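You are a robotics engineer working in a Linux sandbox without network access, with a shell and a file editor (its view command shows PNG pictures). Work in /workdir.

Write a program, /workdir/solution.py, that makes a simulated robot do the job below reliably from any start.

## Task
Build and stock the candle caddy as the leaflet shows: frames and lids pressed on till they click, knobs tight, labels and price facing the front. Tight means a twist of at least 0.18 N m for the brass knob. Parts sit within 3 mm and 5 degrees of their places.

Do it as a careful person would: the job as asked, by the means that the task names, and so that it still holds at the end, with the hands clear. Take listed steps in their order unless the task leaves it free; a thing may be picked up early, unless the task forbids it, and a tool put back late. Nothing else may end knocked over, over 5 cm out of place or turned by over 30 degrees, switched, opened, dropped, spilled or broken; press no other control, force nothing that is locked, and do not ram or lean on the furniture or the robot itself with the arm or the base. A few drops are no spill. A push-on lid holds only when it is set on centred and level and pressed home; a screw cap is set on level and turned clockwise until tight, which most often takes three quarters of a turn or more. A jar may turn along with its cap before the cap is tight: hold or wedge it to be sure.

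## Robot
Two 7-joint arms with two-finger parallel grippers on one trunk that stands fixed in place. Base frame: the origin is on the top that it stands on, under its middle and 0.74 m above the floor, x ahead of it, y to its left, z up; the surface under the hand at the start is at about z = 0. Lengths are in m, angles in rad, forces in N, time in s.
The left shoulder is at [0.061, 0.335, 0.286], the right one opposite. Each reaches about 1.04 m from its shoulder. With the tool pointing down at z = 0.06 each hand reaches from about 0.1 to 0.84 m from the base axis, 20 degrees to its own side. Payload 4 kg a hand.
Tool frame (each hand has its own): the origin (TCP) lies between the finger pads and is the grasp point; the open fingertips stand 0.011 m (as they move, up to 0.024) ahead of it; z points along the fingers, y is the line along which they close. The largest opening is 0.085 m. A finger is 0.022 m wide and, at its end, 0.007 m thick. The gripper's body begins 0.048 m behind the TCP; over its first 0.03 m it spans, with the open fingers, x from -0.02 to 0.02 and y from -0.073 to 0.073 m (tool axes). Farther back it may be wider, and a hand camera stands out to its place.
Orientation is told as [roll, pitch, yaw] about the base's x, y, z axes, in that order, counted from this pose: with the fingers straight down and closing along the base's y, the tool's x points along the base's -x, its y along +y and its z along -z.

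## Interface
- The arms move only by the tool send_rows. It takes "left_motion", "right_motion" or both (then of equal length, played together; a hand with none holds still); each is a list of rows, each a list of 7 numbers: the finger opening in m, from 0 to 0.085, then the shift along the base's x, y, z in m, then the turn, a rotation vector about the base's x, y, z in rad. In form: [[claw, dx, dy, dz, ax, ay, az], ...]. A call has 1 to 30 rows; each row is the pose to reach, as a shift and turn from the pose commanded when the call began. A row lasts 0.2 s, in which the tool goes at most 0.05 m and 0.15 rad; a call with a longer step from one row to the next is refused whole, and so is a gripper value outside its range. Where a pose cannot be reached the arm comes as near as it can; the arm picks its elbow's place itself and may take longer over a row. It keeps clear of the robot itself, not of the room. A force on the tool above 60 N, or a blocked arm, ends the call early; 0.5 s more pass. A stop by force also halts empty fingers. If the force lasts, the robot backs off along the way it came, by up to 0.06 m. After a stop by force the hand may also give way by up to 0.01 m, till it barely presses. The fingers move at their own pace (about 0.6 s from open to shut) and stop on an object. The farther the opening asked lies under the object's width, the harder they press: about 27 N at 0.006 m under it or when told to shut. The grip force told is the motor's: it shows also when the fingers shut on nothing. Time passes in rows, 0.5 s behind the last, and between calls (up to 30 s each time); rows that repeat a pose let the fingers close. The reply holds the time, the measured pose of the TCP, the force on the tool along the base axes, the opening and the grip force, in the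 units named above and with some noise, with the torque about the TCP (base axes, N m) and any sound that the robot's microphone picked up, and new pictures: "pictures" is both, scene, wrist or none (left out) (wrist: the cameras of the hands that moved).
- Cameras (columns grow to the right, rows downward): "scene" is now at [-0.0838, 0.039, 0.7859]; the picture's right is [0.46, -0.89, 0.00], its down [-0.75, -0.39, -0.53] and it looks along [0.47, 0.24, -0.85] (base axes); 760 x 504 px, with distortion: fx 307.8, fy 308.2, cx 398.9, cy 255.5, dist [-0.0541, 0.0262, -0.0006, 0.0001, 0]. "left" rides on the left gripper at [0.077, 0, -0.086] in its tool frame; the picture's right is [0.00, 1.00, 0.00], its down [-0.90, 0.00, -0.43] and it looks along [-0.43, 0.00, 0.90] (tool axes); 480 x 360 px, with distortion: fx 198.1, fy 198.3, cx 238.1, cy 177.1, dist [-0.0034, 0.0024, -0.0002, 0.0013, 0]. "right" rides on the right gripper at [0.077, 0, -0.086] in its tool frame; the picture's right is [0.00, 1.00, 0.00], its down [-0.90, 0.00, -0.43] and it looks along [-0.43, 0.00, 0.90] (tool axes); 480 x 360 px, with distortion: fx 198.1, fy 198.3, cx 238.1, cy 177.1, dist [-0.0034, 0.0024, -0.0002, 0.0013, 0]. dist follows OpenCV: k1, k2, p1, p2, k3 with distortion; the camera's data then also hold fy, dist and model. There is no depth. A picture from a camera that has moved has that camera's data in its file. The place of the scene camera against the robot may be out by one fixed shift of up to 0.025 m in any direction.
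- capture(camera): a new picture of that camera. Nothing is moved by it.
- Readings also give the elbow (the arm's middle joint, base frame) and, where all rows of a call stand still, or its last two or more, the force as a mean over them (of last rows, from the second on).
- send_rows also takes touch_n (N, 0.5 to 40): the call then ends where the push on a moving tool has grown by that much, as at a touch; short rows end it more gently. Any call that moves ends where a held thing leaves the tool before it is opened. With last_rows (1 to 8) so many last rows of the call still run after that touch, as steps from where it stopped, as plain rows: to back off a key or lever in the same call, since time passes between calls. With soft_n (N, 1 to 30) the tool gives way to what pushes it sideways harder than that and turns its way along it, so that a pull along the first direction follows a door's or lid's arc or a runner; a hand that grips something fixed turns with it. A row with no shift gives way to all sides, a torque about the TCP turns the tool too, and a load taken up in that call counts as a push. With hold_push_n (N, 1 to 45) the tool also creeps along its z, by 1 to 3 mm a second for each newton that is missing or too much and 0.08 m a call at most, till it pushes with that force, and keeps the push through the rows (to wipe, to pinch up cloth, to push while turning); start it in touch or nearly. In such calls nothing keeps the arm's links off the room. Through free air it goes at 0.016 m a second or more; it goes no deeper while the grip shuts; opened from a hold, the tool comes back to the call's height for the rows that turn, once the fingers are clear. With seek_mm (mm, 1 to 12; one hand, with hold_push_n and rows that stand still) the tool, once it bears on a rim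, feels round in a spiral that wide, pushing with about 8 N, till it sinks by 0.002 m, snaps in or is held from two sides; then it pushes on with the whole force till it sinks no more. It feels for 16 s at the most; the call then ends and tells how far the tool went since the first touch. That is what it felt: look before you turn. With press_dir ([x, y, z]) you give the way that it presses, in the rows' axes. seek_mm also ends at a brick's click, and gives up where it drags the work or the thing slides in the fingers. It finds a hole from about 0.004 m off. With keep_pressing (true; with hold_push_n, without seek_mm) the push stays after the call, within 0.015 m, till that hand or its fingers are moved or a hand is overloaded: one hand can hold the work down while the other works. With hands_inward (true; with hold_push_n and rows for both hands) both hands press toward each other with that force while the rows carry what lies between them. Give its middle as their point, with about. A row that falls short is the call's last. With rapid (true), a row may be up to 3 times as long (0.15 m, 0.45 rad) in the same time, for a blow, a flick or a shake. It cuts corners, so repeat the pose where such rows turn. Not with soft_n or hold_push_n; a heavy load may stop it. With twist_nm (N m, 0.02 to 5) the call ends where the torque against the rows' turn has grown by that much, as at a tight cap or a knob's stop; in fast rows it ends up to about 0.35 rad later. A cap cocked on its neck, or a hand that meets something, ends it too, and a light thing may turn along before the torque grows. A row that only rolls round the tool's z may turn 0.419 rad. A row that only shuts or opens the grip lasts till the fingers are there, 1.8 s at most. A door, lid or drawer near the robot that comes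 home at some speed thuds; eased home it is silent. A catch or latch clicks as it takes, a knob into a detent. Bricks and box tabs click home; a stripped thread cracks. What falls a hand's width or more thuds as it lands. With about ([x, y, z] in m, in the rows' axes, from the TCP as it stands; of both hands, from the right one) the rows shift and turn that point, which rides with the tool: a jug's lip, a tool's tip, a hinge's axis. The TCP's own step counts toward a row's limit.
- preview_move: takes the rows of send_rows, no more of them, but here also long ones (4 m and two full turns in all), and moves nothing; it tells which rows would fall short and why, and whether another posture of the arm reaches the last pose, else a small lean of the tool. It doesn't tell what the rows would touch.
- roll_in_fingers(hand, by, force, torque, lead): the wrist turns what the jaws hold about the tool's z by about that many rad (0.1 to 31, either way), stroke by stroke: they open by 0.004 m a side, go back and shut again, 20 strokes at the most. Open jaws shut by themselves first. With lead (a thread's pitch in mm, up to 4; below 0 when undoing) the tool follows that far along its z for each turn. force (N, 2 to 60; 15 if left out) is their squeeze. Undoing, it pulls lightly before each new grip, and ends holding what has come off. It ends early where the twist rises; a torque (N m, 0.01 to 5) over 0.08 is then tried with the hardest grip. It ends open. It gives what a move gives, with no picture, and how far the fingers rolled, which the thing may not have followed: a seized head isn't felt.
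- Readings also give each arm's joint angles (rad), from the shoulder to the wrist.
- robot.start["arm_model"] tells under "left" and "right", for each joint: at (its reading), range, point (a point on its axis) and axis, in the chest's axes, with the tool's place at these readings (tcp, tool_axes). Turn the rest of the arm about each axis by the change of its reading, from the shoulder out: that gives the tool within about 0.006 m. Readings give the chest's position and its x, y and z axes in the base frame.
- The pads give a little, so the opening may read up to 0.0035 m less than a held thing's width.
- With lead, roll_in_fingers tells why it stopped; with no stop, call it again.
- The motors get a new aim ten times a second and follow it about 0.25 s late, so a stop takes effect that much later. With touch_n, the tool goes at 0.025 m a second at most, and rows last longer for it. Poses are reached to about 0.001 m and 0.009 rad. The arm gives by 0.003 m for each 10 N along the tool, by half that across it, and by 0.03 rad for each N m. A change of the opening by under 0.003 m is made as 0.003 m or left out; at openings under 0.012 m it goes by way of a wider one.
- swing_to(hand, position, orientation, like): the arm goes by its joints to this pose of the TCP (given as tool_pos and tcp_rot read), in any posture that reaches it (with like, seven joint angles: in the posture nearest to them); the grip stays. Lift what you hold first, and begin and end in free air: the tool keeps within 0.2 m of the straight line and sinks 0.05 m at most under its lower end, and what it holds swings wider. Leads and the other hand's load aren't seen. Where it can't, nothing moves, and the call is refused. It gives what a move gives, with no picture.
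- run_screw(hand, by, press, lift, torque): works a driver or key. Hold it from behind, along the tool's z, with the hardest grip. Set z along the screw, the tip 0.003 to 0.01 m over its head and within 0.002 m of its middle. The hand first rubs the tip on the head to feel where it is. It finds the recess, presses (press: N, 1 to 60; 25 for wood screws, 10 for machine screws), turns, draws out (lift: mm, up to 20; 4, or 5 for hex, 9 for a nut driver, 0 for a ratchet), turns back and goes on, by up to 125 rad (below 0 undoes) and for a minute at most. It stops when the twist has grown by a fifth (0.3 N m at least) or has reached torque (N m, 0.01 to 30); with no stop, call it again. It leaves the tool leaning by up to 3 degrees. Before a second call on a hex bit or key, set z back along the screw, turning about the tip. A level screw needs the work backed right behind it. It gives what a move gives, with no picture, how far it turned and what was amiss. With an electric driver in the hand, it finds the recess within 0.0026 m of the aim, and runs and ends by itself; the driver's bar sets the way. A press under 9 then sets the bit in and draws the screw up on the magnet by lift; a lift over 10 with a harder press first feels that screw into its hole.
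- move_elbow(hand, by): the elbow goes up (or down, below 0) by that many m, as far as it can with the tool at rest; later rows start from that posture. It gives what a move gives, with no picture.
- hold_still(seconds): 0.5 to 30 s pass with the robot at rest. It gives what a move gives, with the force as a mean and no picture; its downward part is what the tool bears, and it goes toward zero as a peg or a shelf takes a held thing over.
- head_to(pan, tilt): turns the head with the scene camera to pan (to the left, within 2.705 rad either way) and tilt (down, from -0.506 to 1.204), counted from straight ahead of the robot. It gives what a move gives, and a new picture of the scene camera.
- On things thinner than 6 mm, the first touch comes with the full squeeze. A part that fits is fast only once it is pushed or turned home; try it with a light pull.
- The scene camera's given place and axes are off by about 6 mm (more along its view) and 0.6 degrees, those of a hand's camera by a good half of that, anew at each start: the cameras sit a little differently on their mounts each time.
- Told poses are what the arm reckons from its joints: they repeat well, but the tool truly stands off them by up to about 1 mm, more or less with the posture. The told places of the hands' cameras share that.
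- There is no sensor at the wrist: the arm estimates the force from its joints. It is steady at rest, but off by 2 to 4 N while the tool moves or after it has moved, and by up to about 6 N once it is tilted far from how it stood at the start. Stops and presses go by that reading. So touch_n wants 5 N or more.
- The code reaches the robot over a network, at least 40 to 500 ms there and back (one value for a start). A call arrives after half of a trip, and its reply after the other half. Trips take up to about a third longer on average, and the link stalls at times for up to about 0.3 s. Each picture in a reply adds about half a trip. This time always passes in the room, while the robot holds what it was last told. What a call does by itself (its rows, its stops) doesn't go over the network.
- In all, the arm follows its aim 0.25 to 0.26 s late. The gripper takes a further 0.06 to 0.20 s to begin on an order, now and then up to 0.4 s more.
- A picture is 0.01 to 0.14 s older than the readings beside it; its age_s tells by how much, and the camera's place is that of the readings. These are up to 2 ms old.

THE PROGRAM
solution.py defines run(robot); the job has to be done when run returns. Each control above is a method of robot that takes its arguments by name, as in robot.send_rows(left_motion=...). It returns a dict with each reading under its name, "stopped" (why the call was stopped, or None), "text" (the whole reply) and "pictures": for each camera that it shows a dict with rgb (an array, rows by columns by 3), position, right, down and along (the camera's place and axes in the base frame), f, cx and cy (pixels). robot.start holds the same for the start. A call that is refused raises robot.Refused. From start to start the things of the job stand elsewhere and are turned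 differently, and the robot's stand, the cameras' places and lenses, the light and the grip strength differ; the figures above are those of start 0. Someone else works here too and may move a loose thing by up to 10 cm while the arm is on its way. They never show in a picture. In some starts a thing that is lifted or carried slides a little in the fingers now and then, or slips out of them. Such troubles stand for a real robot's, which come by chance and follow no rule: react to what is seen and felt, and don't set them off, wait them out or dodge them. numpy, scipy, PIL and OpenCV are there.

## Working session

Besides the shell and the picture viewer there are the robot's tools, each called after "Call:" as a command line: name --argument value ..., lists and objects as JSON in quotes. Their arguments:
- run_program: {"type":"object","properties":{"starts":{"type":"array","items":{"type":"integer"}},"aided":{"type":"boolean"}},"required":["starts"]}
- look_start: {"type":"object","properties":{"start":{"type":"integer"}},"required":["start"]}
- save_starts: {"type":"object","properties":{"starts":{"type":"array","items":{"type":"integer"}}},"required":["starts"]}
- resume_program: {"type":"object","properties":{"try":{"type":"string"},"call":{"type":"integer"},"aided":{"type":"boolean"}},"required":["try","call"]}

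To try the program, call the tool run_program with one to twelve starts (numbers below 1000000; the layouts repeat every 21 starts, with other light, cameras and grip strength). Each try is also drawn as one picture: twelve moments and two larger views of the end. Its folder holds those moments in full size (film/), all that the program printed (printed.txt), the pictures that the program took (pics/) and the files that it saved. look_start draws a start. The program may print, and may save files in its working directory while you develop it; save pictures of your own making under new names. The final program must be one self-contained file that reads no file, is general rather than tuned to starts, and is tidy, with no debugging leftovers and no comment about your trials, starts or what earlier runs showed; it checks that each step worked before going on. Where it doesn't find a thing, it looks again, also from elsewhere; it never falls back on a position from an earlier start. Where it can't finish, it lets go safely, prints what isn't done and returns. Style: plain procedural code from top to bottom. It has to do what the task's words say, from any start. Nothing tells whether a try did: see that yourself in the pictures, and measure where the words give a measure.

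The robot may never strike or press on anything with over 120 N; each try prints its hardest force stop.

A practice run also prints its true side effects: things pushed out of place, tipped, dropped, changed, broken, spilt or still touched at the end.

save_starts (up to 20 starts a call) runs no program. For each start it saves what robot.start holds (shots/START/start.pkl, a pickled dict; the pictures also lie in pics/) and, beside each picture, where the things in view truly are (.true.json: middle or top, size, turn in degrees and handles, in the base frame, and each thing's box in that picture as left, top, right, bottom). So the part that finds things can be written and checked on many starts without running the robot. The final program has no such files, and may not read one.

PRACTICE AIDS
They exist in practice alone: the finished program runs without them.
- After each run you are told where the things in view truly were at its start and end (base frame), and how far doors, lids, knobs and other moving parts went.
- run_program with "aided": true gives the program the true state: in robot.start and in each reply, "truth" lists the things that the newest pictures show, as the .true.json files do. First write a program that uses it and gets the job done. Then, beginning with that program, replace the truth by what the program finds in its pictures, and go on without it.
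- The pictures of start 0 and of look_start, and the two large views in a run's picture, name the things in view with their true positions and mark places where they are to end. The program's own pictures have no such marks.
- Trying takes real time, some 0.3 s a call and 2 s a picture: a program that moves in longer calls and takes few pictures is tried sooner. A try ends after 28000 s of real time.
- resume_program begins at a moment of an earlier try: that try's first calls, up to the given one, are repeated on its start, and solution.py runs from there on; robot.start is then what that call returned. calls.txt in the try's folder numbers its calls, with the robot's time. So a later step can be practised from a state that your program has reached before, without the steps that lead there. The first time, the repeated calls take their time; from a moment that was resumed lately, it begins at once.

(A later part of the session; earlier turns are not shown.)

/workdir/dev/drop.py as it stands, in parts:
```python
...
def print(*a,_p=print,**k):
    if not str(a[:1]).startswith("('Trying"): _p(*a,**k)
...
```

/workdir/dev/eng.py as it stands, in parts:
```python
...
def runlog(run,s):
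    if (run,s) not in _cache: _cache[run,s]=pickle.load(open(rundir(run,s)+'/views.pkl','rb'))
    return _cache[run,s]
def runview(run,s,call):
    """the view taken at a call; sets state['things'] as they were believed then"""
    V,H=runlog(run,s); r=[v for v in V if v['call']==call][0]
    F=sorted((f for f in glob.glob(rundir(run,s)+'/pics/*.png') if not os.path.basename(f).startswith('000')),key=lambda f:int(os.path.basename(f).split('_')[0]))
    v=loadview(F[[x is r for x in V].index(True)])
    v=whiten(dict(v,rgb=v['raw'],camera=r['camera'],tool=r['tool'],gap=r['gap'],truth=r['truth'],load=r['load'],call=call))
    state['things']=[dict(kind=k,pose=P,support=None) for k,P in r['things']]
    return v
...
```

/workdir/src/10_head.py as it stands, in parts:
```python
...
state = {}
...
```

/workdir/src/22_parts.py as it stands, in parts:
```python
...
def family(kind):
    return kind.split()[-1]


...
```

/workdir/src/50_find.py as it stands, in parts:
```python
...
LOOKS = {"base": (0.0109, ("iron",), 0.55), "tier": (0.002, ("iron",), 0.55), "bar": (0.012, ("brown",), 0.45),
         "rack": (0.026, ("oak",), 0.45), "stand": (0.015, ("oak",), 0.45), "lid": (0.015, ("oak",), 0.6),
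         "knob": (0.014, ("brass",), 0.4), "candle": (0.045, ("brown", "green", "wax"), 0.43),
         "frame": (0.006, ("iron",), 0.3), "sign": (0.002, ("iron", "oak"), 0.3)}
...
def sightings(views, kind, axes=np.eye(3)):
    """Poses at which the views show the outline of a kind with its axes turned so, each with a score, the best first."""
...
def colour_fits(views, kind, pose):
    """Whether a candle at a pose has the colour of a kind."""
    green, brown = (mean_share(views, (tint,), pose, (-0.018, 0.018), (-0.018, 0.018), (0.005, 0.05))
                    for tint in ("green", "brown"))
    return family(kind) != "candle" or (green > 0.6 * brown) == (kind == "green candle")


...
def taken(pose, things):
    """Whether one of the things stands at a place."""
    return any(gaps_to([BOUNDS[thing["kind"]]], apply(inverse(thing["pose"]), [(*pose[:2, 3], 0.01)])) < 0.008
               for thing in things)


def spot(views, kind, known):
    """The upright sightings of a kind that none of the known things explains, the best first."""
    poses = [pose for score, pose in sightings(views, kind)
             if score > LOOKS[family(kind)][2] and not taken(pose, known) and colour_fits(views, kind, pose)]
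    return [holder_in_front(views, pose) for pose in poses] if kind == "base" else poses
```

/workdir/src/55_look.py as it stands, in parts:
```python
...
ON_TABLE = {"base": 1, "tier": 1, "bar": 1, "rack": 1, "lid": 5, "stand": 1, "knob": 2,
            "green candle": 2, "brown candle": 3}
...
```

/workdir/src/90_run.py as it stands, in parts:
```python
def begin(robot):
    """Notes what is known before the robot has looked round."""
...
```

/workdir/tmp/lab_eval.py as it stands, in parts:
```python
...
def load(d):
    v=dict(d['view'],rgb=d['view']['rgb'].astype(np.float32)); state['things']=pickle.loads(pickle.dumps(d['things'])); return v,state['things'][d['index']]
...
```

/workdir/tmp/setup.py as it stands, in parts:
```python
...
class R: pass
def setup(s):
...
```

Call:
run_program --starts '[63,64,65,66,67,68,69,70,71,72,73,75]' --aided true

```text
start 63: the program ran to its end; ended at 1486 s after 1023 calls; force stops 0; side effects: none; picture: runs/038_start63/film.png
truly, at the start (base frame, m): caddy base middle [0.374, 0.226, 0.018], turned 86.0 degrees; upper tier middle [0.513, 0.259, 0.014], turned 91.0 degrees; wooden handle bar middle [0.18, 0.222, 0.008], turned -94.0 degrees; small brown candle middle [0.438, 0.478, 0.031], turned 98.0 degrees; small green candle middle [0.421, 0.565, 0.031], turned 43.0 degrees; small brown candle middle [0.344, 0.687, 0.031], turned 103.0 degrees; small green candle middle [0.281, 0.519, 0.031], turned 104.0 degrees; small brown candle middle [0.243, 0.618, 0.031], turned 174.0 degrees; chalk price sign middle [0.553, 0.686, 0.023], turned 111.0 degrees; end frame middle [0.278, -0.141, 0.131], turned 82.0 degrees; brass knob middle [0.571, 0.471, 0.012], turned 115.0 degrees; end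 frame middle [0.29, -0.052, 0.131], turned 82.0 degrees; brass knob middle [0.544, 0.552, 0.012], turned 101.0 degrees; small candle lid middle [0.564, 0.027, 0.009], turned 107.0 degrees; small candle lid middle [0.528, -0.05, 0.009], turned 111.0 degrees; small candle lid middle [0.563, -0.187, 0.009], turned 86.0 degrees
truly, at the end (base frame, m): caddy base middle [0.374, 0.225, 0.018], turned 86.0 degrees; upper tier middle [0.513, 0.259, 0.014], turned 91.0 degrees; wooden handle bar middle [0.367, 0.226, 0.242], turned -94.0 degrees; small brown candle middle [0.438, 0.478, 0.031], turned 98.0 degrees; small green candle middle [0.421, 0.565, 0.031], turned 43.0 degrees; small brown candle middle [0.344, 0.687, 0.031], turned 103.0 degrees; small green candle middle [0.367, 0.226, 0.043], turned 86.0 degrees; small brown candle middle [0.243, 0.618, 0.031], turned 174.0 degrees; chalk price sign middle [0.424, 0.222, 0.025], turned 85.0 degrees; end frame middle [0.378, 0.371, 0.137], turned 86.0 degrees; brass knob middle [0.571, 0.471, 0.012], turned 115.0 degrees; end frame middle [0.357, 0.081, 0.137], turned 86.0 degrees; brass knob middle [0.544, 0.552, 0.012], turned 101.0 degrees; small candle lid middle [0.564, 0.027, 0.009], turned 107.0 degrees; small candle lid middle [0.528, -0.05, 0.009], turned 111.0 degrees; small candle lid middle [0.563, -0.187, 0.009], turned 86.0 degrees
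FAILED ['middle lower lid']

start 64: the program ran to its end; ended at 1456 s after 956 calls; force stops 0; side effects: none; picture: runs/038_start64/film.png
truly, at the start (base frame, m): caddy base middle [0.306, 0.222, 0.018], turned -107.0 degrees; upper tier middle [0.479, 0.245, 0.014], turned 79.0 degrees; wooden handle bar middle [0.12, 0.095, 0.008], turned -101.0 degrees; small brown candle middle [0.388, 0.476, 0.031], turned 98.0 degrees; small green candle middle [0.392, 0.562, 0.031], turned 48.0 degrees; small brown candle middle [0.293, 0.683, 0.031], turned 28.0 degrees; small green candle middle [0.219, 0.52, 0.031], turned 104.0 degrees; small brown candle middle [0.287, 0.604, 0.031], turned 55.0 degrees; chalk price sign middle [0.496, 0.702, 0.023], turned 67.0 degrees; end frame middle [0.268, -0.124, 0.131], turned 78.0 degrees; brass knob middle [0.466, 0.438, 0.012], turned 106.0 degrees; end frame middle [0.286, -0.036, 0.131], turned 78.0 degrees; brass knob middle [0.542, 0.539, 0.012], turned 88.0 degrees; small candle lid middle [0.508, 0.001, 0.009], turned 86.0 degrees; small candle lid middle [0.523, -0.076, 0.009], turned -48.0 degrees; small candle lid middle [0.484, -0.155, 0.009], turned 96.0 degrees
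truly, at the end (base frame, m): caddy base middle [0.306, 0.222, 0.018], turned -106.0 degrees; upper tier middle [0.479, 0.245, 0.014], turned 79.0 degrees; wooden handle bar middle [0.313, 0.22, 0.242], turned -106.0 degrees; small brown candle middle [0.388, 0.476, 0.031], turned 98.0 degrees; small green candle middle [0.312, 0.219, 0.043], turned -106.0 degrees; small green candle middle [0.219, 0.52, 0.031], turned 104.0 degrees; small brown candle middle [0.287, 0.604, 0.031], turned 55.0 degrees; chalk price sign middle [0.415, 0.027, 0.023], turned 83.0 degrees; end frame middle [0.272, 0.081, 0.137], turned 74.0 degrees; brass knob middle [0.466, 0.438, 0.012], turned 106.0 degrees; end frame middle [0.354, 0.359, 0.137], turned 74.0 degrees; brass knob middle [0.542, 0.539, 0.012], turned 88.0 degrees; small candle lid middle [0.508, 0.001, 0.009], turned 86.0 degrees; small candle lid middle [0.523, -0.076, 0.009], turned -48.0 degrees; small candle lid middle [0.484, -0.155, 0.009], turned 96.0 degrees; small candle lid middle [0.312, 0.219, 0.077], turned 124.0 degrees
FAILED ['price sign']

start 65: the program ran to its end; ended at 3661 s after 2282 calls; force stops 0; side effects: none; picture: runs/038_start65/film.png
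truly, at the start (base frame, m): caddy base middle [0.37, 0.21, 0.018], turned 89.0 degrees; upper tier middle [0.569, 0.286, 0.014], turned 85.0 degrees; wooden handle bar middle [0.232, 0.249, 0.008], turned 100.0 degrees; small brown candle middle [0.453, 0.446, 0.031], turned 102.0 degrees; small green candle middle [0.441, 0.56, 0.031], turned 41.0 degrees; small brown candle middle [0.431, 0.647, 0.031], turned -88.0 degrees; small green candle middle [0.35, 0.534, 0.031], turned 163.0 degrees; small brown candle middle [0.348, 0.608, 0.031], turned 89.0 degrees; chalk price sign middle [0.543, 0.654, 0.023], turned 130.0 degrees; end frame middle [0.234, -0.144, 0.131], turned 98.0 degrees; brass knob middle [0.578, 0.512, 0.012], turned 88.0 degrees; end frame middle [0.221, -0.055, 0.131], turned 98.0 degrees; brass knob middle [0.588, 0.567, 0.012], turned 116.0 degrees; small candle lid middle [0.535, 0.045, 0.009], turned 59.0 degrees; small candle lid middle [0.562, -0.068, 0.009], turned 74.0 degrees; small candle lid middle [0.467, -0.22, 0.009], turned 57.0 degrees
truly, at the end (base frame, m): caddy base middle [0.37, 0.21, 0.018], turned 89.0 degrees; upper tier middle [0.569, 0.286, 0.014], turned 85.0 degrees; wooden handle bar middle [0.232, 0.249, 0.008], turned 100.0 degrees; small brown candle middle [0.453, 0.446, 0.031], turned 102.0 degrees; small green candle middle [0.441, 0.56, 0.031], turned 41.0 degrees; small brown candle middle [0.431, 0.647, 0.031], turned -88.0 degrees; small green candle middle [0.363, 0.21, 0.043], turned 90.0 degrees; small brown candle middle [0.348, 0.608, 0.031], turned 89.0 degrees; chalk price sign middle [0.543, 0.653, 0.023], turned 130.0 degrees; end frame middle [0.018, -0.075, 0.029], turned 99.0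 degrees; brass knob middle [0.578, 0.512, 0.012], turned 88.0 degrees; end frame middle [0.361, 0.065, 0.137], turned 89.0 degrees; brass knob middle [0.588, 0.567, 0.012], turned 116.0 degrees; small candle lid middle [0.535, 0.045, 0.009], turned 59.0 degrees; small candle lid middle [0.562, -0.068, 0.009], turned 74.0 degrees; small candle lid middle [0.467, -0.22, 0.009], turned 57.0 degrees
FAILED ['right frame', 'price sign']

start 66: the program ran to its end; ended at 568 s after 355 calls; force stops 0; side effects: none; picture: runs/038_start66/film.png
truly, at the start (base frame, m): caddy base middle [0.39, 0.274, 0.018], turned 90.0 degrees; upper tier middle [0.568, 0.233, 0.014], turned 93.0 degrees; wooden handle bar middle [0.266, 0.256, 0.008], turned -101.0 degrees; small brown candle middle [0.432, 0.488, 0.031], turned -16.0 degrees; small green candle middle [0.418, 0.569, 0.031], turned 30.0 degrees; small brown candle middle [0.368, 0.7, 0.031], turned 99.0 degrees; small green candle middle [0.305, 0.525, 0.031], turned 80.0 degrees; small brown candle middle [0.329, 0.617, 0.031], turned 148.0 degrees; chalk price sign middle [0.459, 0.672, 0.023], turned 126.0 degrees; end frame middle [0.257, -0.073, 0.131], turned 124.0 degrees; brass knob middle [0.567, 0.521, 0.012], turned 87.0 degrees; end frame middle [0.206, 0.001, 0.131], turned 124.0 degrees; brass knob middle [0.543, 0.463, 0.012], turned 86.0 degrees; small candle lid middle [0.528, 0.015, 0.009], turned 76.0 degrees; small candle lid middle [0.551, -0.068, 0.009], turned 93.0 degrees; small candle lid middle [0.525, -0.167, 0.009], turned -58.0 degrees
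truly, at the end (base frame, m): caddy base middle [0.39, 0.273, 0.018], turned 90.0 degrees; upper tier middle [0.568, 0.233, 0.014], turned 93.0 degrees; wooden handle bar middle [0.384, 0.274, 0.242], turned -90.0 degrees; small brown candle middle [0.432, 0.488, 0.031], turned -16.0 degrees; small green candle middle [0.418, 0.569, 0.031], turned 30.0 degrees; small brown candle middle [0.368, 0.7, 0.031], turned 99.0 degrees; small green candle middle [0.384, 0.273, 0.043], turned 90.0 degrees; small brown candle middle [0.329, 0.617, 0.031], turned 148.0 degrees; chalk price sign middle [0.44, 0.274, 0.025], turned 90.0 degrees; end frame middle [0.383, 0.418, 0.137], turned -90.0 degrees; brass knob middle [0.567, 0.521, 0.012], turned 87.0 degrees; end frame middle [0.383, 0.128, 0.137], turned 90.0 degrees; brass knob middle [0.543, 0.463, 0.012], turned 86.0 degrees; small candle lid middle [0.528, 0.015, 0.009], turned 76.0 degrees; small candle lid middle [0.551, -0.068, 0.009], turned 93.0 degrees; small candle lid middle [0.525, -0.167, 0.009], turned -58.0 degrees
FAILED []

start 67: the program ran to its end; ended at 1452 s after 932 calls; force stops 0; side effects: none; picture: runs/038_start67/film.png
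truly, at the start (base frame, m): caddy base middle [0.357, 0.212, 0.018], turned 113.0 degrees; upper tier middle [0.525, 0.303, 0.014], turned 92.0 degrees; wooden handle bar middle [0.199, 0.242, 0.008], turned 86.0 degrees; small brown candle middle [0.404, 0.475, 0.031], turned 31.0 degrees; small green candle middle [0.379, 0.578, 0.031], turned -70.0 degrees; small brown candle middle [0.385, 0.681, 0.031], turned 93.0 degrees; small green candle middle [0.227, 0.533, 0.031], turned 74.0 degrees; small brown candle middle [0.262, 0.636, 0.031], turned 150.0 degrees; chalk price sign middle [0.478, 0.681, 0.023], turned 74.0 degrees; end frame middle [0.241, -0.113, 0.131], turned 87.0 degrees; brass knob middle [0.531, 0.51, 0.012], turned 87.0 degrees; end frame middle [0.246, -0.023, 0.131], turned 87.0 degrees; brass knob middle [0.48, 0.522, 0.012], turned 82.0 degrees; small candle lid middle [0.526, 0.064, 0.009], turned 91.0 degrees; small candle lid middle [0.48, -0.008, 0.009], turned 105.0 degrees; small candle lid middle [0.481, -0.197, 0.009], turned 104.0 degrees
truly, at the end (base frame, m): caddy base middle [0.357, 0.212, 0.018], turned 113.0 degrees; upper tier middle [0.526, 0.304, 0.014], turned 92.0 degrees; wooden handle bar middle [0.351, 0.209, 0.242], turned 112.0 degrees; small brown candle middle [0.404, 0.475, 0.031], turned 31.0 degrees; small green candle middle [0.351, 0.21, 0.043], turned 108.0 degrees; small brown candle middle [0.385, 0.681, 0.031], turned 93.0 degrees; small green candle middle [0.227, 0.533, 0.031], turned 74.0 degrees; chalk price sign middle [0.404, 0.233, 0.025], turned 113.0 degrees; end frame middle [0.295, 0.343, 0.137], turned 113.0 degrees; brass knob middle [0.531, 0.51, 0.012], turned 87.0 degrees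; end frame middle [0.406, 0.075, 0.137], turned 112.0 degrees; brass knob middle [0.48, 0.522, 0.012], turned 82.0 degrees; small candle lid middle [0.503, 0.125, 0.01], turned 57.0 degrees; small candle lid middle [0.48, -0.008, 0.009], turned 105.0 degrees; small candle lid middle [0.481, -0.197, 0.009], turned 104.0 degrees; small candle lid middle [0.368, -0.007, 0.009], turned 123.0 degrees
FAILED ['middle lower lid']

start 68: the program ran to its end; ended at 797 s after 387 calls; force stops 0; side effects: none; picture: runs/038_start68/film.png
truly, at the start (base frame, m): caddy base middle [0.389, 0.217, 0.018], turned 100.0 degrees; upper tier middle [0.543, 0.264, 0.014], turned 89.0 degrees; wooden handle bar middle [0.212, 0.377, 0.008], turned 81.0 degrees; small brown candle middle [0.446, 0.468, 0.031], turned 122.0 degrees; small green candle middle [0.424, 0.551, 0.031], turned 35.0 degrees; small brown candle middle [0.458, 0.66, 0.031], turned 179.0 degrees; small green candle middle [0.323, 0.476, 0.031], turned 147.0 degrees; small brown candle middle [0.303, 0.567, 0.031], turned -72.0 degrees; chalk price sign middle [0.563, 0.663, 0.023], turned 64.0 degrees; end frame middle [0.25, -0.143, 0.131], turned 78.0 degrees; brass knob middle [0.574, 0.48, 0.012], turned 71.0 degrees; end frame middle [0.268, -0.055, 0.131], turned 78.0 degrees; brass knob middle [0.58, 0.563, 0.012], turned 98.0 degrees; small candle lid middle [0.532, 0.029, 0.009], turned 85.0 degrees; small candle lid middle [0.572, -0.061, 0.009], turned -93.0 degrees; small candle lid middle [0.445, -0.191, 0.009], turned 85.0 degrees
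truly, at the end (base frame, m): caddy base middle [0.389, 0.217, 0.018], turned 100.0 degrees; upper tier middle [0.543, 0.264, 0.014], turned 89.0 degrees; wooden handle bar middle [0.212, 0.377, 0.008], turned 81.0 degrees; small brown candle middle [0.446, 0.468, 0.031], turned 122.0 degrees; small green candle middle [0.424, 0.551, 0.031], turned 35.0 degrees; small brown candle middle [0.458, 0.66, 0.031], turned 179.0 degrees; small green candle middle [0.382, 0.216, 0.043], turned 101.0 degrees; small brown candle middle [0.303, 0.567, 0.031], turned -72.0 degrees; chalk price sign middle [0.439, 0.226, 0.025], turned 101.0 degrees; end frame middle [0.048, 0.05, 0.006], turned -16.0 degrees; brass knob middle [0.574, 0.479, 0.012], turned 72.0 degrees; end frame middle [0.408, 0.073, 0.137], turned 100.0 degrees; brass knob middle [0.58, 0.563, 0.012], turned 98.0 degrees; small candle lid middle [0.532, 0.029, 0.009], turned 85.0 degrees; small candle lid middle [0.572, -0.061, 0.009], turned -93.0 degrees; small candle lid middle [0.445, -0.191, 0.009], turned 85.0 degrees
FAILED ['right frame']

start 69: the program ran to its end; ended at 838 s after 549 calls; force stops 0; side effects: none; picture: runs/038_start69/film.png
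truly, at the start (base frame, m): caddy base middle [0.252, 0.19, 0.018], turned 92.0 degrees; upper tier middle [0.41, 0.184, 0.014], turned 84.0 degrees; wooden handle bar middle [0.147, 0.177, 0.008], turned -88.0 degrees; small brown candle middle [0.281, 0.428, 0.031], turned 132.0 degrees; small green candle middle [0.198, 0.389, 0.031], turned -104.0 degrees; small brown candle middle [0.271, 0.645, 0.031], turned 124.0 degrees; small green candle middle [0.204, 0.461, 0.031], turned 78.0 degrees; chalk price sign middle [0.357, 0.632, 0.023], turned 68.0 degrees; end frame middle [0.119, -0.178, 0.131], turned 97.0 degrees; brass knob middle [0.416, 0.433, 0.012], turned 79.0 degrees; end frame middle [0.108, -0.088, 0.131], turned 97.0 degrees; brass knob middle [0.296, 0.536, 0.012], turned 81.0 degrees; small candle lid middle [0.393, -0.048, 0.009], turned 86.0 degrees; small candle lid middle [0.379, -0.121, 0.009], turned 97.0 degrees; small candle lid middle [0.419, -0.204, 0.009], turned -46.0 degrees; small candle lid middle [0.246, -0.081, 0.009], turned 64.0 degrees
truly, at the end (base frame, m): caddy base middle [0.252, 0.19, 0.018], turned 92.0 degrees; upper tier middle [0.41, 0.184, 0.014], turned 84.0 degrees; wooden handle bar middle [0.147, 0.177, 0.008], turned -88.0 degrees; small brown candle middle [0.281, 0.428, 0.031], turned 132.0 degrees; small green candle middle [0.198, 0.389, 0.031], turned -104.0 degrees; small brown candle middle [0.271, 0.645, 0.031], turned 124.0 degrees; small green candle middle [0.204, 0.461, 0.031], turned 78.0 degrees; small brown candle middle [0.094, 0.511, 0.031], turned 111.0 degrees; end frame middle [0.119, -0.178, 0.131], turned 97.0 degrees; brass knob middle [0.416, 0.433, 0.012], turned 79.0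 degrees; end frame middle [0.108, -0.088, 0.131], turned 97.0 degrees; brass knob middle [0.296, 0.536, 0.012], turned 81.0 degrees; small candle lid middle [0.393, -0.048, 0.009], turned 86.0 degrees; small candle lid middle [0.379, -0.121, 0.009], turned 97.0 degrees; small candle lid middle [0.419, -0.204, 0.009], turned -46.0 degrees; small candle lid middle [0.246, -0.081, 0.009], turned 64.0 degrees
CRASH Mishap('some parts are not to be seen')

start 70: the program ran to its end; ended at 2357 s after 1479 calls; force stops 0; side effects: none; picture: runs/038_start70/film.png
truly, at the start (base frame, m): caddy base middle [0.37, 0.24, 0.018], turned 94.0 degrees; upper tier middle [0.555, 0.257, 0.014], turned 99.0 degrees; wooden handle bar middle [0.232, 0.228, 0.008], turned 104.0 degrees; small brown candle middle [0.445, 0.456, 0.031], turned -89.0 degrees; small green candle middle [0.458, 0.556, 0.031], turned 45.0 degrees; small brown candle middle [0.318, 0.701, 0.031], turned -44.0 degrees; small green candle middle [0.271, 0.505, 0.031], turned 101.0 degrees; small brown candle middle [0.354, 0.574, 0.031], turned 173.0 degrees; chalk price sign middle [0.557, 0.619, 0.023], turned 59.0 degrees; end frame middle [0.303, -0.16, 0.131], turned 117.0 degrees; brass knob middle [0.596, 0.455, 0.012], turned 111.0 degrees; end frame middle [0.262, -0.08, 0.131], turned 117.0 degrees; brass knob middle [0.544, 0.462, 0.012], turned 69.0 degrees; small candle lid middle [0.491, 0.05, 0.009], turned 94.0 degrees; small candle lid middle [0.568, -0.063, 0.009], turned 49.0 degrees; small candle lid middle [0.543, -0.188, 0.009], turned 95.0 degrees
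truly, at the end (base frame, m): caddy base middle [0.37, 0.24, 0.018], turned 94.0 degrees; upper tier middle [0.555, 0.257, 0.014], turned 99.0 degrees; wooden handle bar middle [0.232, 0.228, 0.008], turned 104.0 degrees; small brown candle middle [0.445, 0.456, 0.031], turned -89.0 degrees; small green candle middle [0.364, 0.238, 0.043], turned 96.0 degrees; small brown candle middle [0.318, 0.701, 0.031], turned -44.0 degrees; small green candle middle [0.271, 0.505, 0.031], turned 101.0 degrees; small brown candle middle [0.354, 0.574, 0.031], turned 173.0 degrees; chalk price sign middle [0.42, 0.242, 0.025], turned 94.0 degrees; end frame middle [0.291, -0.136, 0.034], turned -64.0 degrees; brass knob middle [0.596, 0.455, 0.012], turned 111.0 degrees; end frame middle [0.373, 0.094, 0.137], turned 94.0 degrees; brass knob middle [0.544, 0.462, 0.012], turned 69.0 degrees; small candle lid middle [0.491, 0.05, 0.009], turned 94.0 degrees; small candle lid middle [0.568, -0.063, 0.009], turned 49.0 degrees; small candle lid middle [0.543, -0.188, 0.009], turned 95.0 degrees
FAILED ['middle lower lid', 'right frame']

start 71: the program ran to its end; ended at 2932 s after 1697 calls; force stops 0; side effects: none; picture: runs/038_start71/film.png
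truly, at the start (base frame, m): caddy base middle [0.356, 0.227, 0.018], turned 90.0 degrees; upper tier middle [0.551, 0.293, 0.014], turned 88.0 degrees; wooden handle bar middle [0.181, 0.273, 0.008], turned 90.0 degrees; small brown candle middle [0.443, 0.49, 0.031], turned 150.0 degrees; small green candle middle [0.434, 0.573, 0.031], turned 48.0 degrees; small brown candle middle [0.453, 0.664, 0.031], turned 78.0 degrees; small green candle middle [0.232, 0.536, 0.031], turned 94.0 degrees; small brown candle middle [0.333, 0.518, 0.031], turned 169.0 degrees; chalk price sign middle [0.526, 0.695, 0.023], turned 101.0 degrees; end frame middle [0.195, -0.064, 0.131], turned 82.0 degrees; brass knob middle [0.53, 0.482, 0.012], turned 91.0 degrees; end frame middle [0.208, 0.025, 0.131], turned 82.0 degrees; brass knob middle [0.526, 0.561, 0.012], turned -129.0 degrees; small candle lid middle [0.462, 0.13, 0.009], turned 101.0 degrees; small candle lid middle [0.501, 0.056, 0.009], turned 81.0 degrees; small candle lid middle [0.566, -0.065, 0.009], turned 110.0 degrees
truly, at the end (base frame, m): caddy base middle [0.356, 0.227, 0.018], turned 90.0 degrees; upper tier middle [0.551, 0.293, 0.014], turned 88.0 degrees; wooden handle bar middle [0.349, 0.227, 0.242], turned 91.0 degrees; small brown candle middle [0.443, 0.49, 0.031], turned 150.0 degrees; small green candle middle [0.348, 0.227, 0.043], turned 91.0 degrees; small brown candle middle [0.453, 0.664, 0.031], turned 78.0 degrees; small green candle middle [0.232, 0.536, 0.031], turned 94.0 degrees; small brown candle middle [0.333, 0.518, 0.031], turned 169.0 degrees; chalk price sign middle [0.526, 0.696, 0.023], turned 101.0 degrees; end frame middle [0.348, 0.372, 0.137], turned 91.0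 degrees; brass knob middle [0.53, 0.482, 0.012], turned 91.0 degrees; end frame middle [0.35, 0.082, 0.137], turned 91.0 degrees; brass knob middle [0.526, 0.561, 0.012], turned -129.0 degrees; small candle lid middle [0.434, 0.277, 0.009], turned -95.0 degrees; small candle lid middle [0.501, 0.056, 0.009], turned 81.0 degrees; small candle lid middle [0.566, -0.065, 0.009], turned 110.0 degrees
FAILED ['middle lower lid', 'price sign']

start 72: the program ran to its end; ended at 1649 s after 1033 calls; force stops 0; side effects: none; picture: runs/038_start72/film.png
truly, at the start (base frame, m): caddy base middle [0.356, 0.222, 0.018], turned -100.0 degrees; upper tier middle [0.51, 0.236, 0.014], turned 90.0 degrees; wooden handle bar middle [0.171, 0.199, 0.008], turned 86.0 degrees; small brown candle middle [0.375, 0.44, 0.031], turned 125.0 degrees; small green candle middle [0.392, 0.529, 0.031], turned 52.0 degrees; small brown candle middle [0.405, 0.649, 0.031], turned 67.0 degrees; small green candle middle [0.253, 0.444, 0.031], turned 77.0 degrees; small brown candle middle [0.244, 0.541, 0.031], turned 115.0 degrees; chalk price sign middle [0.501, 0.583, 0.023], turned 120.0 degrees; end frame middle [0.246, -0.194, 0.131], turned 114.0 degrees; brass knob middle [0.535, 0.429, 0.012], turned 96.0 degrees; end frame middle [0.209, -0.111, 0.131], turned 114.0 degrees; brass knob middle [0.486, 0.439, 0.012], turned 67.0 degrees; small candle lid middle [0.51, -0.007, 0.009], turned 98.0 degrees; small candle lid middle [0.525, -0.11, 0.009], turned 102.0 degrees; small candle lid middle [0.427, -0.224, 0.009], turned 83.0 degrees
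truly, at the end (base frame, m): caddy base middle [0.356, 0.222, 0.018], turned -100.0 degrees; upper tier middle [0.51, 0.236, 0.014], turned 90.0 degrees; wooden handle bar middle [0.171, 0.199, 0.008], turned 86.0 degrees; small brown candle middle [0.375, 0.44, 0.031], turned 125.0 degrees; small green candle middle [0.363, 0.219, 0.043], turned -100.0 degrees; small brown candle middle [0.405, 0.649, 0.031], turned 67.0 degrees; small green candle middle [0.253, 0.444, 0.031], turned 77.0 degrees; small brown candle middle [0.244, 0.541, 0.031], turned 115.0 degrees; chalk price sign middle [0.202, 0.13, 0.017], turned -68.0 degrees; end frame middle [0.333, -0.171, 0.006], turned -82.0 degrees; brass knob middle [0.535, 0.429, 0.012], turned 96.0 degrees; end frame middle [0.389, 0.363, 0.137], turned -100.0 degrees; brass knob middle [0.486, 0.439, 0.012], turned 67.0 degrees; small candle lid middle [0.51, -0.007, 0.009], turned 98.0 degrees; small candle lid middle [0.525, -0.11, 0.009], turned 102.0 degrees; small candle lid middle [0.427, -0.224, 0.009], turned 83.0 degrees
FAILED ['right frame', 'price sign']

start 73: the program ran to its end; ended at 3001 s after 1627 calls; force stops 0; side effects: none; picture: runs/038_start73/film.png
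truly, at the start (base frame, m): caddy base middle [0.297, 0.232, 0.018], turned 80.0 degrees; upper tier middle [0.449, 0.277, 0.014], turned 92.0 degrees; wooden handle bar middle [0.161, 0.358, 0.008], turned -88.0 degrees; small brown candle middle [0.342, 0.488, 0.031], turned 136.0 degrees; small green candle middle [0.315, 0.57, 0.031], turned 59.0 degrees; small brown candle middle [0.356, 0.686, 0.031], turned 116.0 degrees; small green candle middle [0.262, 0.451, 0.031], turned 62.0 degrees; small brown candle middle [0.232, 0.581, 0.031], turned 143.0 degrees; chalk price sign middle [0.477, 0.678, 0.023], turned 59.0 degrees; end frame middle [0.248, -0.095, 0.131], turned 119.0 degrees; brass knob middle [0.463, 0.481, 0.012], turned -115.0 degrees; end frame middle [0.204, -0.016, 0.131], turned 119.0 degrees; brass knob middle [0.493, 0.576, 0.012], turned 119.0 degrees; small candle lid middle [0.457, 0.056, 0.009], turned 77.0 degrees; small candle lid middle [0.427, -0.045, 0.009], turned 98.0 degrees; small candle lid middle [0.445, -0.192, 0.009], turned 86.0 degrees
truly, at the end (base frame, m): caddy base middle [0.297, 0.232, 0.018], turned 80.0 degrees; upper tier middle [0.449, 0.277, 0.014], turned 92.0 degrees; wooden handle bar middle [0.29, 0.233, 0.242], turned -100.0 degrees; small brown candle middle [0.342, 0.488, 0.031], turned 136.0 degrees; small green candle middle [0.29, 0.234, 0.043], turned 80.0 degrees; small brown candle middle [0.356, 0.686, 0.031], turned 116.0 degrees; small green candle middle [0.262, 0.451, 0.031], turned 62.0 degrees; small brown candle middle [0.232, 0.581, 0.031], turned 143.0 degrees; chalk price sign middle [0.445, 0.35, 0.011], turned -91.0 degrees; end frame middle [0.314, 0.377, 0.137], turned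 -99.0 degrees; brass knob middle [0.463, 0.481, 0.012], turned -115.0 degrees; end frame middle [0.266, 0.091, 0.137], turned 81.0 degrees; brass knob middle [0.493, 0.576, 0.012], turned 119.0 degrees; small candle lid middle [0.439, -0.013, 0.018], turned -127.0 degrees; small candle lid middle [0.427, -0.049, 0.009], turned 97.0 degrees; small candle lid middle [0.445, -0.192, 0.009], turned 86.0 degrees
FAILED ['middle lower lid', 'price sign']

start 75: the program ran to its end; ended at 811 s after 510 calls; force stops 0; side effects: none; picture: runs/038_start75/film.png
truly, at the start (base frame, m): caddy base middle [0.403, 0.223, 0.018], turned 96.0 degrees; upper tier middle [0.549, 0.275, 0.014], turned 89.0 degrees; wooden handle bar middle [0.233, 0.236, 0.008], turned 84.0 degrees; small brown candle middle [0.434, 0.487, 0.031], turned 136.0 degrees; small green candle middle [0.458, 0.58, 0.031], turned 177.0 degrees; small brown candle middle [0.406, 0.675, 0.031], turned 117.0 degrees; small green candle middle [0.333, 0.514, 0.031], turned 81.0 degrees; small brown candle middle [0.319, 0.656, 0.031], turned 171.0 degrees; chalk price sign middle [0.569, 0.688, 0.023], turned 111.0 degrees; end frame middle [0.329, -0.088, 0.131], turned 119.0 degrees; brass knob middle [0.502, 0.465, 0.012], turned 98.0 degrees; end frame middle [0.285, -0.01, 0.131], turned 119.0 degrees; brass knob middle [0.527, 0.574, 0.012], turned 71.0 degrees; small candle lid middle [0.528, 0.035, 0.009], turned 95.0 degrees; small candle lid middle [0.563, -0.062, 0.009], turned -175.0 degrees; small candle lid middle [0.454, -0.189, 0.009], turned -150.0 degrees
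truly, at the end (base frame, m): caddy base middle [0.403, 0.223, 0.018], turned 97.0 degrees; upper tier middle [0.549, 0.275, 0.014], turned 89.0 degrees; wooden handle bar middle [0.397, 0.222, 0.242], turned 96.0 degrees; small brown candle middle [0.434, 0.487, 0.031], turned 136.0 degrees; small green candle middle [0.458, 0.58, 0.031], turned 177.0 degrees; small brown candle middle [0.406, 0.675, 0.031], turned 117.0 degrees; small green candle middle [0.395, 0.221, 0.043], turned 96.0 degrees; small brown candle middle [0.319, 0.656, 0.031], turned 171.0 degrees; chalk price sign middle [0.453, 0.228, 0.025], turned 96.0 degrees; end frame middle [0.38, 0.366, 0.137], turned 97.0 degrees; brass knob middle [0.502, 0.465, 0.012], turned 98.0 degrees; end frame middle [0.413, 0.078, 0.137], turned 97.0 degrees; brass knob middle [0.527, 0.574, 0.012], turned 71.0 degrees; small candle lid middle [0.395, 0.221, 0.077], turned 99.0 degrees; small candle lid middle [0.563, -0.062, 0.009], turned -175.0 degrees; small candle lid middle [0.454, -0.189, 0.009], turned -150.0 degrees
FAILED []
```

```bash
cd /workdir; for s in 63 64 65 66 67 68 70 71 72 73 75; do echo "-- $s"; grep -E ">>>|MISHAP|CRASH" runs/038_start$s/log.txt | sed -E "s/ +/ /g; s/!!! MISHAP \(.the //; s/!!! MISHAP \(.//; s/.,\) call ([0-9]+).*/ @\1/; s/\[ /[/g; s/\] \[.*/]/" | awk '{k=$0; sub(/ @.*/,"",k); if(k==p){n++}else{if(n)printf " x%d",n+1; if($0~/DROP/)printf "\n  "; else printf "; "; printf "%s",substr($0,1,60); n=0} p=k} END{print ""}'; done
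```

```text
-- 63

  >>> DROP lid lift 0.77 [402.4 -20.9 54.3]; lid has slipped out @118; lid is nowhere to be seen @177 x11; >>> FAILED middle lower lid the lid is nowhere to be seen
  >>> DROP frame lift 0.44 [277.5 -141.4 44.4]; frame has slipped out @767
  >>> DROP bar carry 0.38 [179.1 223.3 258.2]; bar has slipped out @822; bar has shifted in the fingers @902 x2
  >>> DROP sign carry 0.59 [568.6 543.9 76.3]; sign has slipped out @974
-- 64

  >>> DROP lid lift 0.36 [435.8 16.1 25.9]; lid has slipped out @114
  >>> DROP frame lift 0.97 [268.1 -123.8 88.3]; frame has slipped out @202
  >>> DROP bar lift 0.89 [119. 95. 70.9]; bar has slipped out @257
  >>> DROP sign lift 0.73 [414.7 27.5 57.9]; sign has slipped out @344; sign is nowhere to be seen @407 x11; >>> FAILED price sign the sign is nowhere to be seen
-- 65

  >>> DROP lid lift 0.43 [438.2 -8.4 31. ]; lid has slipped out @117
  >>> DROP frame carry 0.14 [198.1 -47.8 106.5]; frame has slipped out @191; frame is nowhere to be seen @315 x11; >>> FAILED right frame the frame is nowhere to be seen
  >>> DROP sign lift 0.75 [541.9 654.4 58.4]; sign has slipped out @1480; sign is nowhere to be seen @1558 x11; >>> FAILED price sign the sign is nowhere to be seen
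-- 66

  >>> DROP lid lift 0.74 [385.6 36.8 51.7]; lid has slipped out @121
  >>> DROP frame lift 0.99 [257.2 -72.4 90.5]; frame has slipped out @190
  >>> DROP bar lift 0.57 [266.6 257. 45.4]; bar has slipped out @246
  >>> DROP sign lift 0.68 [458.7 673.5 54. ]; sign has slipped out @308
-- 67

  >>> DROP lid carry 0.58 [440.4 144.6 133.8]; lid has slipped out @117; lid is nowhere to be seen @173 x11; >>> FAILED middle lower lid the lid is nowhere to be seen
  >>> DROP frame lift 0.47 [240.8 -111.8 46.8]; frame has slipped out @762
  >>> DROP bar carry 0.29 [198.6 242.2 186.4]; bar has slipped out @817
  >>> DROP sign lift 0.57 [476.9 681.2 46.9]; sign has slipped out @885
-- 68

  >>> DROP lid lift 0.52 [390.3 4.5 36.7]; lid has slipped out @119
  >>> DROP frame carry 0.25 [198.8 -12.6 111.7]; frame has slipped out @190; swing_to was refused: it found no way there; nothing moved @; left hand fell short @249 x10; >>> FAILED right frame the left hand fell short
  >>> DROP sign carry 0.79 [564.8 478. 75.7]; sign has slipped out @287
-- 70

  >>> DROP lid carry 0.12 [406.3 23.1 100.9]; lid has slipped out @115; lid is nowhere to be seen @172 x11; >>> FAILED middle lower lid the lid is nowhere to be seen
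  >>> DROP frame carry 0.18 [239.7 -34.9 108.2]; frame has slipped out @753; frame is nowhere to be seen @810 x11; >>> FAILED right frame the frame is nowhere to be seen
  >>> DROP sign lift 0.34 [556.4 618.9 30.2]; sign has slipped out @1432
-- 71

  >>> DROP lid carry 0.38 [434.6 157.5 133. ]; lid has slipped out @125; lid is nowhere to be seen @181 x11; >>> FAILED middle lower lid the lid is nowhere to be seen
  >>> DROP frame lift 0.92 [196.4 -63. 84.4]; frame has slipped out @775
  >>> DROP bar lift 0.31 [181.5 273.3 24.7]; bar has slipped out @826
  >>> DROP sign lift 0.45 [527.8 695.4 37.9]; sign has slipped out @891; sign is nowhere to be seen @970 x11; >>> FAILED price sign the sign is nowhere to be seen
-- 72

  >>> DROP lid lift 0.56 [284.5 8.9 39.8]; lid has slipped out @125; lid does not sit right @157
  >>> DROP frame carry 0.78 [323.3 -42.2 90.9]; frame has slipped out @218; no hand can bring the frame to its place @237 x11; >>> FAILED right frame no hand can bring the frame to its pl; swing_to was refused: it found no way there; nothing moved @
  >>> DROP sign carry 0.64 [232.6 42.5 76.1]; sign has slipped out @279; sign is nowhere to be seen @355 x10; >>> FAILED price sign the sign is nowhere to be seen
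-- 73

  >>> DROP lid lift 0.88 [457.1 56.3 62. ]; lid has slipped out @116; lid is nowhere to be seen @174 x11; >>> FAILED middle lower lid the lid is nowhere to be seen
  >>> DROP frame lift 0.97 [248.2 -94.8 88.7]; frame has slipped out @772
  >>> DROP bar lift 0.76 [161.5 358.8 59.7]; bar has slipped out @827
  >>> DROP sign carry 0.72 [453.4 341.7 76.1]; sign has slipped out @896; sign is nowhere to be seen @962 x11; >>> FAILED price sign the sign is nowhere to be seen
-- 75

  >>> DROP lid lift 0.33 [527.2 35.4 23.8]; lid has slipped out @120
  >>> DROP frame carry 0.1 [286. -21.4 103.1]; frame has slipped out @195
  >>> DROP bar lift 0.56 [232.7 235.7 44.8]; bar has slipped out @285
  >>> DROP sign lift 0.4 [568.7 688.3 33.7]; sign has slipped out @353; sign is nowhere to be seen @431
```

```bash
cd /workdir; cat dev/eng.py | grep -n "^def " ; sed -n '/^def runview/,/^def /p' dev/eng.py | head -40; ls runs/038_start69/pics | head -30 | tr '\n' ' '; cat tmp/setup.py
```

```text
8:def loadview(f,mount=None,gap=0.085):
18:def overlay(view,edges_list,sc=3,gamma=0.7):
28:def wireframe(view,scene,sc=3,gamma=0.6):
43:def ortho(view,pose,nx,ny,res):
47:def ruler(im,res,step=0.01):
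53:def finger_tip(gap): return 0.011+0.013*(1-(gap/0.085)**2.3)
54:def grip0(gap):
60:def geofit(views,make,par,poses,free,mount,fitmount=False,reaches=(6,3,2,2),others=lambda v:[],full=False,which=None):
91:def crop(v,scene,P,w=480,h=480,sc=6,gamma=1.0):
95:def truth_things(s):
111:def survey_views(s,run='018'):
114:def rundir(run,s): return f'/workdir/runs/{int(run):03d}_start{s}'
116:def runlog(run,s):
119:def runview(run,s,call):
127:def runfits(run,s,call): return [h for h in runlog(run,s)[1] if h['call']==call]
128:def fitpic(v,thing,pose,sc=3,box=None):
134:def runfit(run,s,call,k=-1):
138:def grid(ims,cols):
def runview(run,s,call):
    """the view taken at a call; sets state['things'] as they were believed then"""
    V,H=runlog(run,s); r=[v for v in V if v['call']==call][0]
    F=sorted((f for f in glob.glob(rundir(run,s)+'/pics/*.png') if not os.path.basename(f).startswith('000')),key=lambda f:int(os.path.basename(f).split('_')[0]))
    v=loadview(F[[x is r for x in V].index(True)])
    v=whiten(dict(v,rgb=v['raw'],camera=r['camera'],tool=r['tool'],gap=r['gap'],truth=r['truth'],load=r['load'],call=call))
    state['things']=[dict(kind=k,pose=P,support=None) for k,P in r['things']]
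    return v
def runfits(run,s,call): return [h for h in runlog(run,s)[1] if h['call']==call]
000_left.json 000_left.png 000_right.json 000_right.png 000_scene.json 000_scene.png 007_left.json 007_left.png 010_left.json 010_left.png 014_left.json 014_left.png 017_left.json 017_left.png 021_left.json 021_left.png 025_left.json 025_left.png 028_left.json 028_left.png 032_left.json 032_left.png 035_left.json 035_left.png 040_left.json 040_left.png 045_left.json 045_left.png 050_left.json 050_left.png exec(open('dev/eng.py').read())
import time,sys,pickle
class R: pass
def setup(s):
    r=R(); r.start=pickle.load(open(f'shots/{s}/start.pkl','rb')); begin(r)
    T=truth_things(s)
    for t in T: t['support']=None
    for t in T:
        if t['kind']=='frame': t['support']=[x for x in T if x['kind']=='rack'][0]
        if t['kind']=='sign': t['support']=[x for x in T if x['kind']=='stand'][0]
    rng=np.random.default_rng(s); state['things']=T
    for k,n,lo,hi in(('lid',5,(0.36,-0.2),(0.56,0.0)),('brown candle',3,(0.25,0.5),(0.45,0.68)),('green candle',2,(0.25,0.5),(0.45,0.68))):
        while sum(t['kind']==k for t in T)<n:
            P=upright(*rng.uniform(lo,hi),0,0)
            if gaps_to([BOUNDS[k]],apply(inverse(P),obstacles())).min()>0.02: T.append(dict(kind=k,pose=P,support=None))
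    fence_off(); state['base']=[t for t in T if t['kind']=='base'][0]
    state['parked']={'right'}
    return T
```

```bash
cd /workdir; sed -n '128,150p' dev/eng.py; cat > tmp/sv.py <<'P'
exec(open('tmp/setup.py').read())
run,s=int(sys.argv[1]),int(sys.argv[2])
r=R(); r.start=pickle.load(open('shots/0/start.pkl','rb')); begin(r)
V,_=runlog(run,s); views=[runview(run,s,v['call']) for v in V[:12]]; state['things']=[]
for n in (5,9,12):
    found=[]; print('views',n)
    for kind,count in ON_TABLE.items():
        got=spot(views[:n],kind,found)[:count]
        if len(got)<count or n==5: print(' ',kind,len(got),[(round(float(sc),2),P[:2,3].round(3).tolist(),bool(colour_fits(views[:n],kind,P)),taken(P,found)) for sc,P in sightings(views[:n],kind)[:count+1 if len(got)==count else count+4]] if len(got)<count else [round(float(sc),2) for sc,P in sightings(views[:n],kind)[:count+1]])
        found+=[dict(kind=kind,pose=P,support=None) for P in got]
ims=[np.clip(v['rgb']*200,0,255).astype(np.uint8) for v in views[:2]+views[7:9]]
cv2.imwrite('tmp/o.png',np.vstack([np.hstack(ims[:2]),np.hstack(ims[2:])])[...,::-1])
P
python3 tmp/sv.py 38 69
```

```text
def fitpic(v,thing,pose,sc=3,box=None):
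    e=expected_edges(v,solids_of(thing),pose,surroundings(v,thing)); e=e and find_edges(v,e,2)
    im=overlay(v,[e],sc)
    if box:
        px=project(v,apply(pose,SURFACES[thing['kind']]).mean(0)); x,y=(px*sc).astype(int); im=cv2.copyMakeBorder(im,box*3,box*3,box*3,box*3,0); x=int(np.clip(x,0,480*sc));y=int(np.clip(y,0,360*sc)); im=im[y+box*3-box//2:y+box*3+box//2,x+box*3-box//2:x+box*3+box//2]
    return im
def runfit(run,s,call,k=-1):
    """view, thing and record of the k-th fit at a call, with state['things'] as they were"""
    v=runview(run,s,call); h=runfits(run,s,call)[k]; state['things']=pickle.loads(pickle.dumps(h['full']))
    return v,state['things'][h['index']],h
def grid(ims,cols):
    ims=ims+[0*ims[0]]*(-len(ims)%cols); return np.vstack([np.hstack(ims[i:i+cols]) for i in range(0,len(ims),cols)])
views 5
  base 1 [0.83, 0.43]
  tier 1 [0.76, 0.48]
  bar 1 [0.81]
  rack 1 [0.67, 0.16]
  lid 5 [0.79, 0.73, 0.72, 0.69, 0.67, 0.43]
  stand 1 [0.56, 0.47]
  knob 2 [0.75, 0.73]
  green candle 0 [(0.81, [0.268, 0.644], False, False), (0.66, [0.088, 0.508], False, False), (0.64, [0.28, 0.428], False, False), (0.43, [0.2, 0.46], True, False), (0.37, [0.204, 0.388], True, False), (0.34, [0.164, 0.032], False, True)]
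  brown candle 3 [0.81, 0.66, 0.64, 0.43]
views 9
  green candle 1 [(0.74, [0.272, 0.648], False, False), (0.7, [0.28, 0.428], False, False), (0.68, [0.092, 0.512], False, False), (0.5, [0.204, 0.464], True, False), (0.42, [0.204, 0.388], True, False), (0.33, [0.164, 0.04], False, True)]
views 12
  green candle 1 [(0.73, [0.272, 0.644], False, False), (0.67, [0.092, 0.512], False, False), (0.67, [0.28, 0.428], False, False), (0.49, [0.204, 0.464], True, False), (0.41, [0.204, 0.388], True, False), (0.33, [0.164, 0.04], False, True)]
```

View /workdir/tmp/o.png

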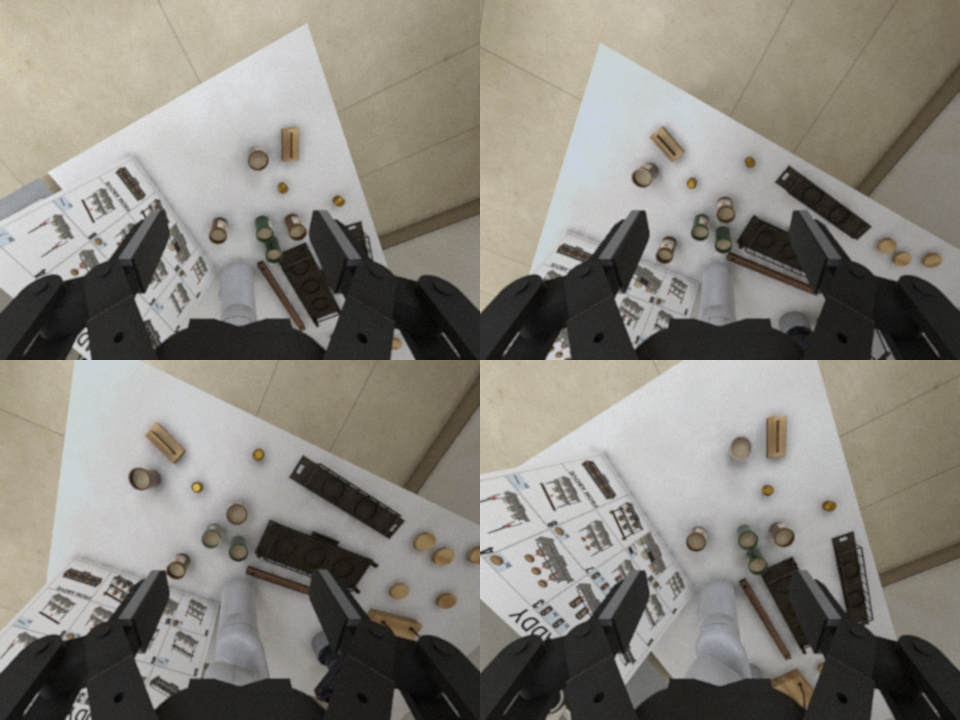

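```bash
cd /workdir; cat > tmp/sv2.py <<'P'
exec(open('tmp/setup.py').read())
import collections
r=R(); r.start=pickle.load(open('shots/0/start.pkl','rb')); begin(r)
exec(sys.argv[1]); S=collections.defaultdict(list)
for d in sorted(glob.glob('runs/03[1568]_start*')+glob.glob('runs/027_start*')):
    run,s=int(d[5:8]),int(d.split('start')[1])
    try: V,_=runlog(run,s); views=[runview(run,s,v['call']) for v in V[:5]]
    except Exception as e: continue
    state['things']=[]; found=[]
    for kind,count in ON_TABLE.items():
        C=[(sc,P) for sc,P in sightings(views,kind) if not taken(P,found) and colour_fits(views,kind,P)][:count+1] if kind in KINDS else None
        if C is not None:
            sc=[c[0] for c in C]+[0]*9; S[kind].append((round(float(sc[count-1]),2),round(float(sc[count]),2),f'{run}/{s}'))
            found+=[dict(kind=kind,pose=P,support=None) for _,P in C[:count]]
        else: found+=[dict(kind=k,pose=P,support=None) for k,P in V[min(14,len(V)-1)]['things'] if k==kind]
for k,v in S.items():
    print(k,LOOKS[family(k)][2],'true',[(a,c) for a,b,c in sorted(v)[:4]],'false',[(b,c) for a,b,c in sorted(v,key=lambda x:-x[1])[:3]],'gap',min(round(a-b,2) for a,b,c in v))
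P
python3 tmp/sv2.py "KINDS=ON_TABLE" > tmp/a.txt & python3 tmp/sv2.py "KINDS=('green candle','brown candle'); LOOKS['candle']=(0.045,('brown','green','wax','iron'),0.43)" > tmp/b.txt; wait; cat tmp/a.txt tmp/b.txt
```

```text
base 0.55 true [(0.53, '38/71'), (0.65, '27/8'), (0.74, '31/38'), (0.74, '31/27')] false [(0.49, '31/26'), (0.49, '31/28'), (0.48, '31/33')] gap 0.19
tier 0.55 true [(0.57, '38/71'), (0.7, '27/8'), (0.71, '31/38'), (0.72, '31/27')] false [(0.27, '27/7'), (0.27, '31/28'), (0.27, '35/48')] gap 0.4
bar 0.45 true [(0.62, '31/33'), (0.71, '31/27'), (0.72, '31/38'), (0.72, '38/67')] false [(0.31, '27/11'), (0.0, '27/10'), (0.0, '27/12')] gap 0.43
rack 0.45 true [(0.66, '31/27'), (0.67, '38/69'), (0.67, '27/15'), (0.67, '35/51')] false [(0.25, '27/13'), (0.25, '31/31'), (0.25, '31/34')] gap 0.46
lid 0.6 true [(0.64, '35/43'), (0.64, '36/43'), (0.66, '31/27'), (0.67, '38/69')] false [(0.55, '27/13'), (0.55, '27/9'), (0.55, '31/34')] gap 0.19
stand 0.45 true [(0.44, '31/27'), (0.54, '35/48'), (0.54, '36/48'), (0.56, '36/43')] false [(0.21, '27/9'), (0.17, '31/38'), (0.0, '27/10')] gap 0.44
knob 0.4 true [(0.5, '35/43'), (0.51, '36/43'), (0.58, '31/27'), (0.6, '38/67')] false [(0.0, '27/10'), (0.0, '27/11'), (0.0, '27/12')] gap 0.5
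green candle 0.43 true [(0.34, '31/38'), (0.36, '31/27'), (0.37, '38/69'), (0.38, '35/48')] false [(0.35, '27/14'), (0.31, '36/43'), (0.3, '36/47')] gap 0.05
brown candle 0.43 true [(0.36, '31/38'), (0.4, '27/9'), (0.54, '31/27'), (0.59, '31/33')] false [(0.37, '27/8'), (0.37, '38/73'), (0.36, '31/31')] gap 0.13
green candle 0.43 true [(0.32, '31/38'), (0.4, '38/69'), (0.41, '31/27'), (0.42, '35/48')] false [(0.52, '27/11'), (0.52, '31/34'), (0.51, '31/32')] gap 0.0
brown candle 0.43 true [(0.45, '31/38'), (0.47, '27/9'), (0.54, '31/27'), (0.57, '35/40')] false [(0.52, '31/34'), (0.51, '27/18'), (0.51, '31/31')] gap 0.01
```

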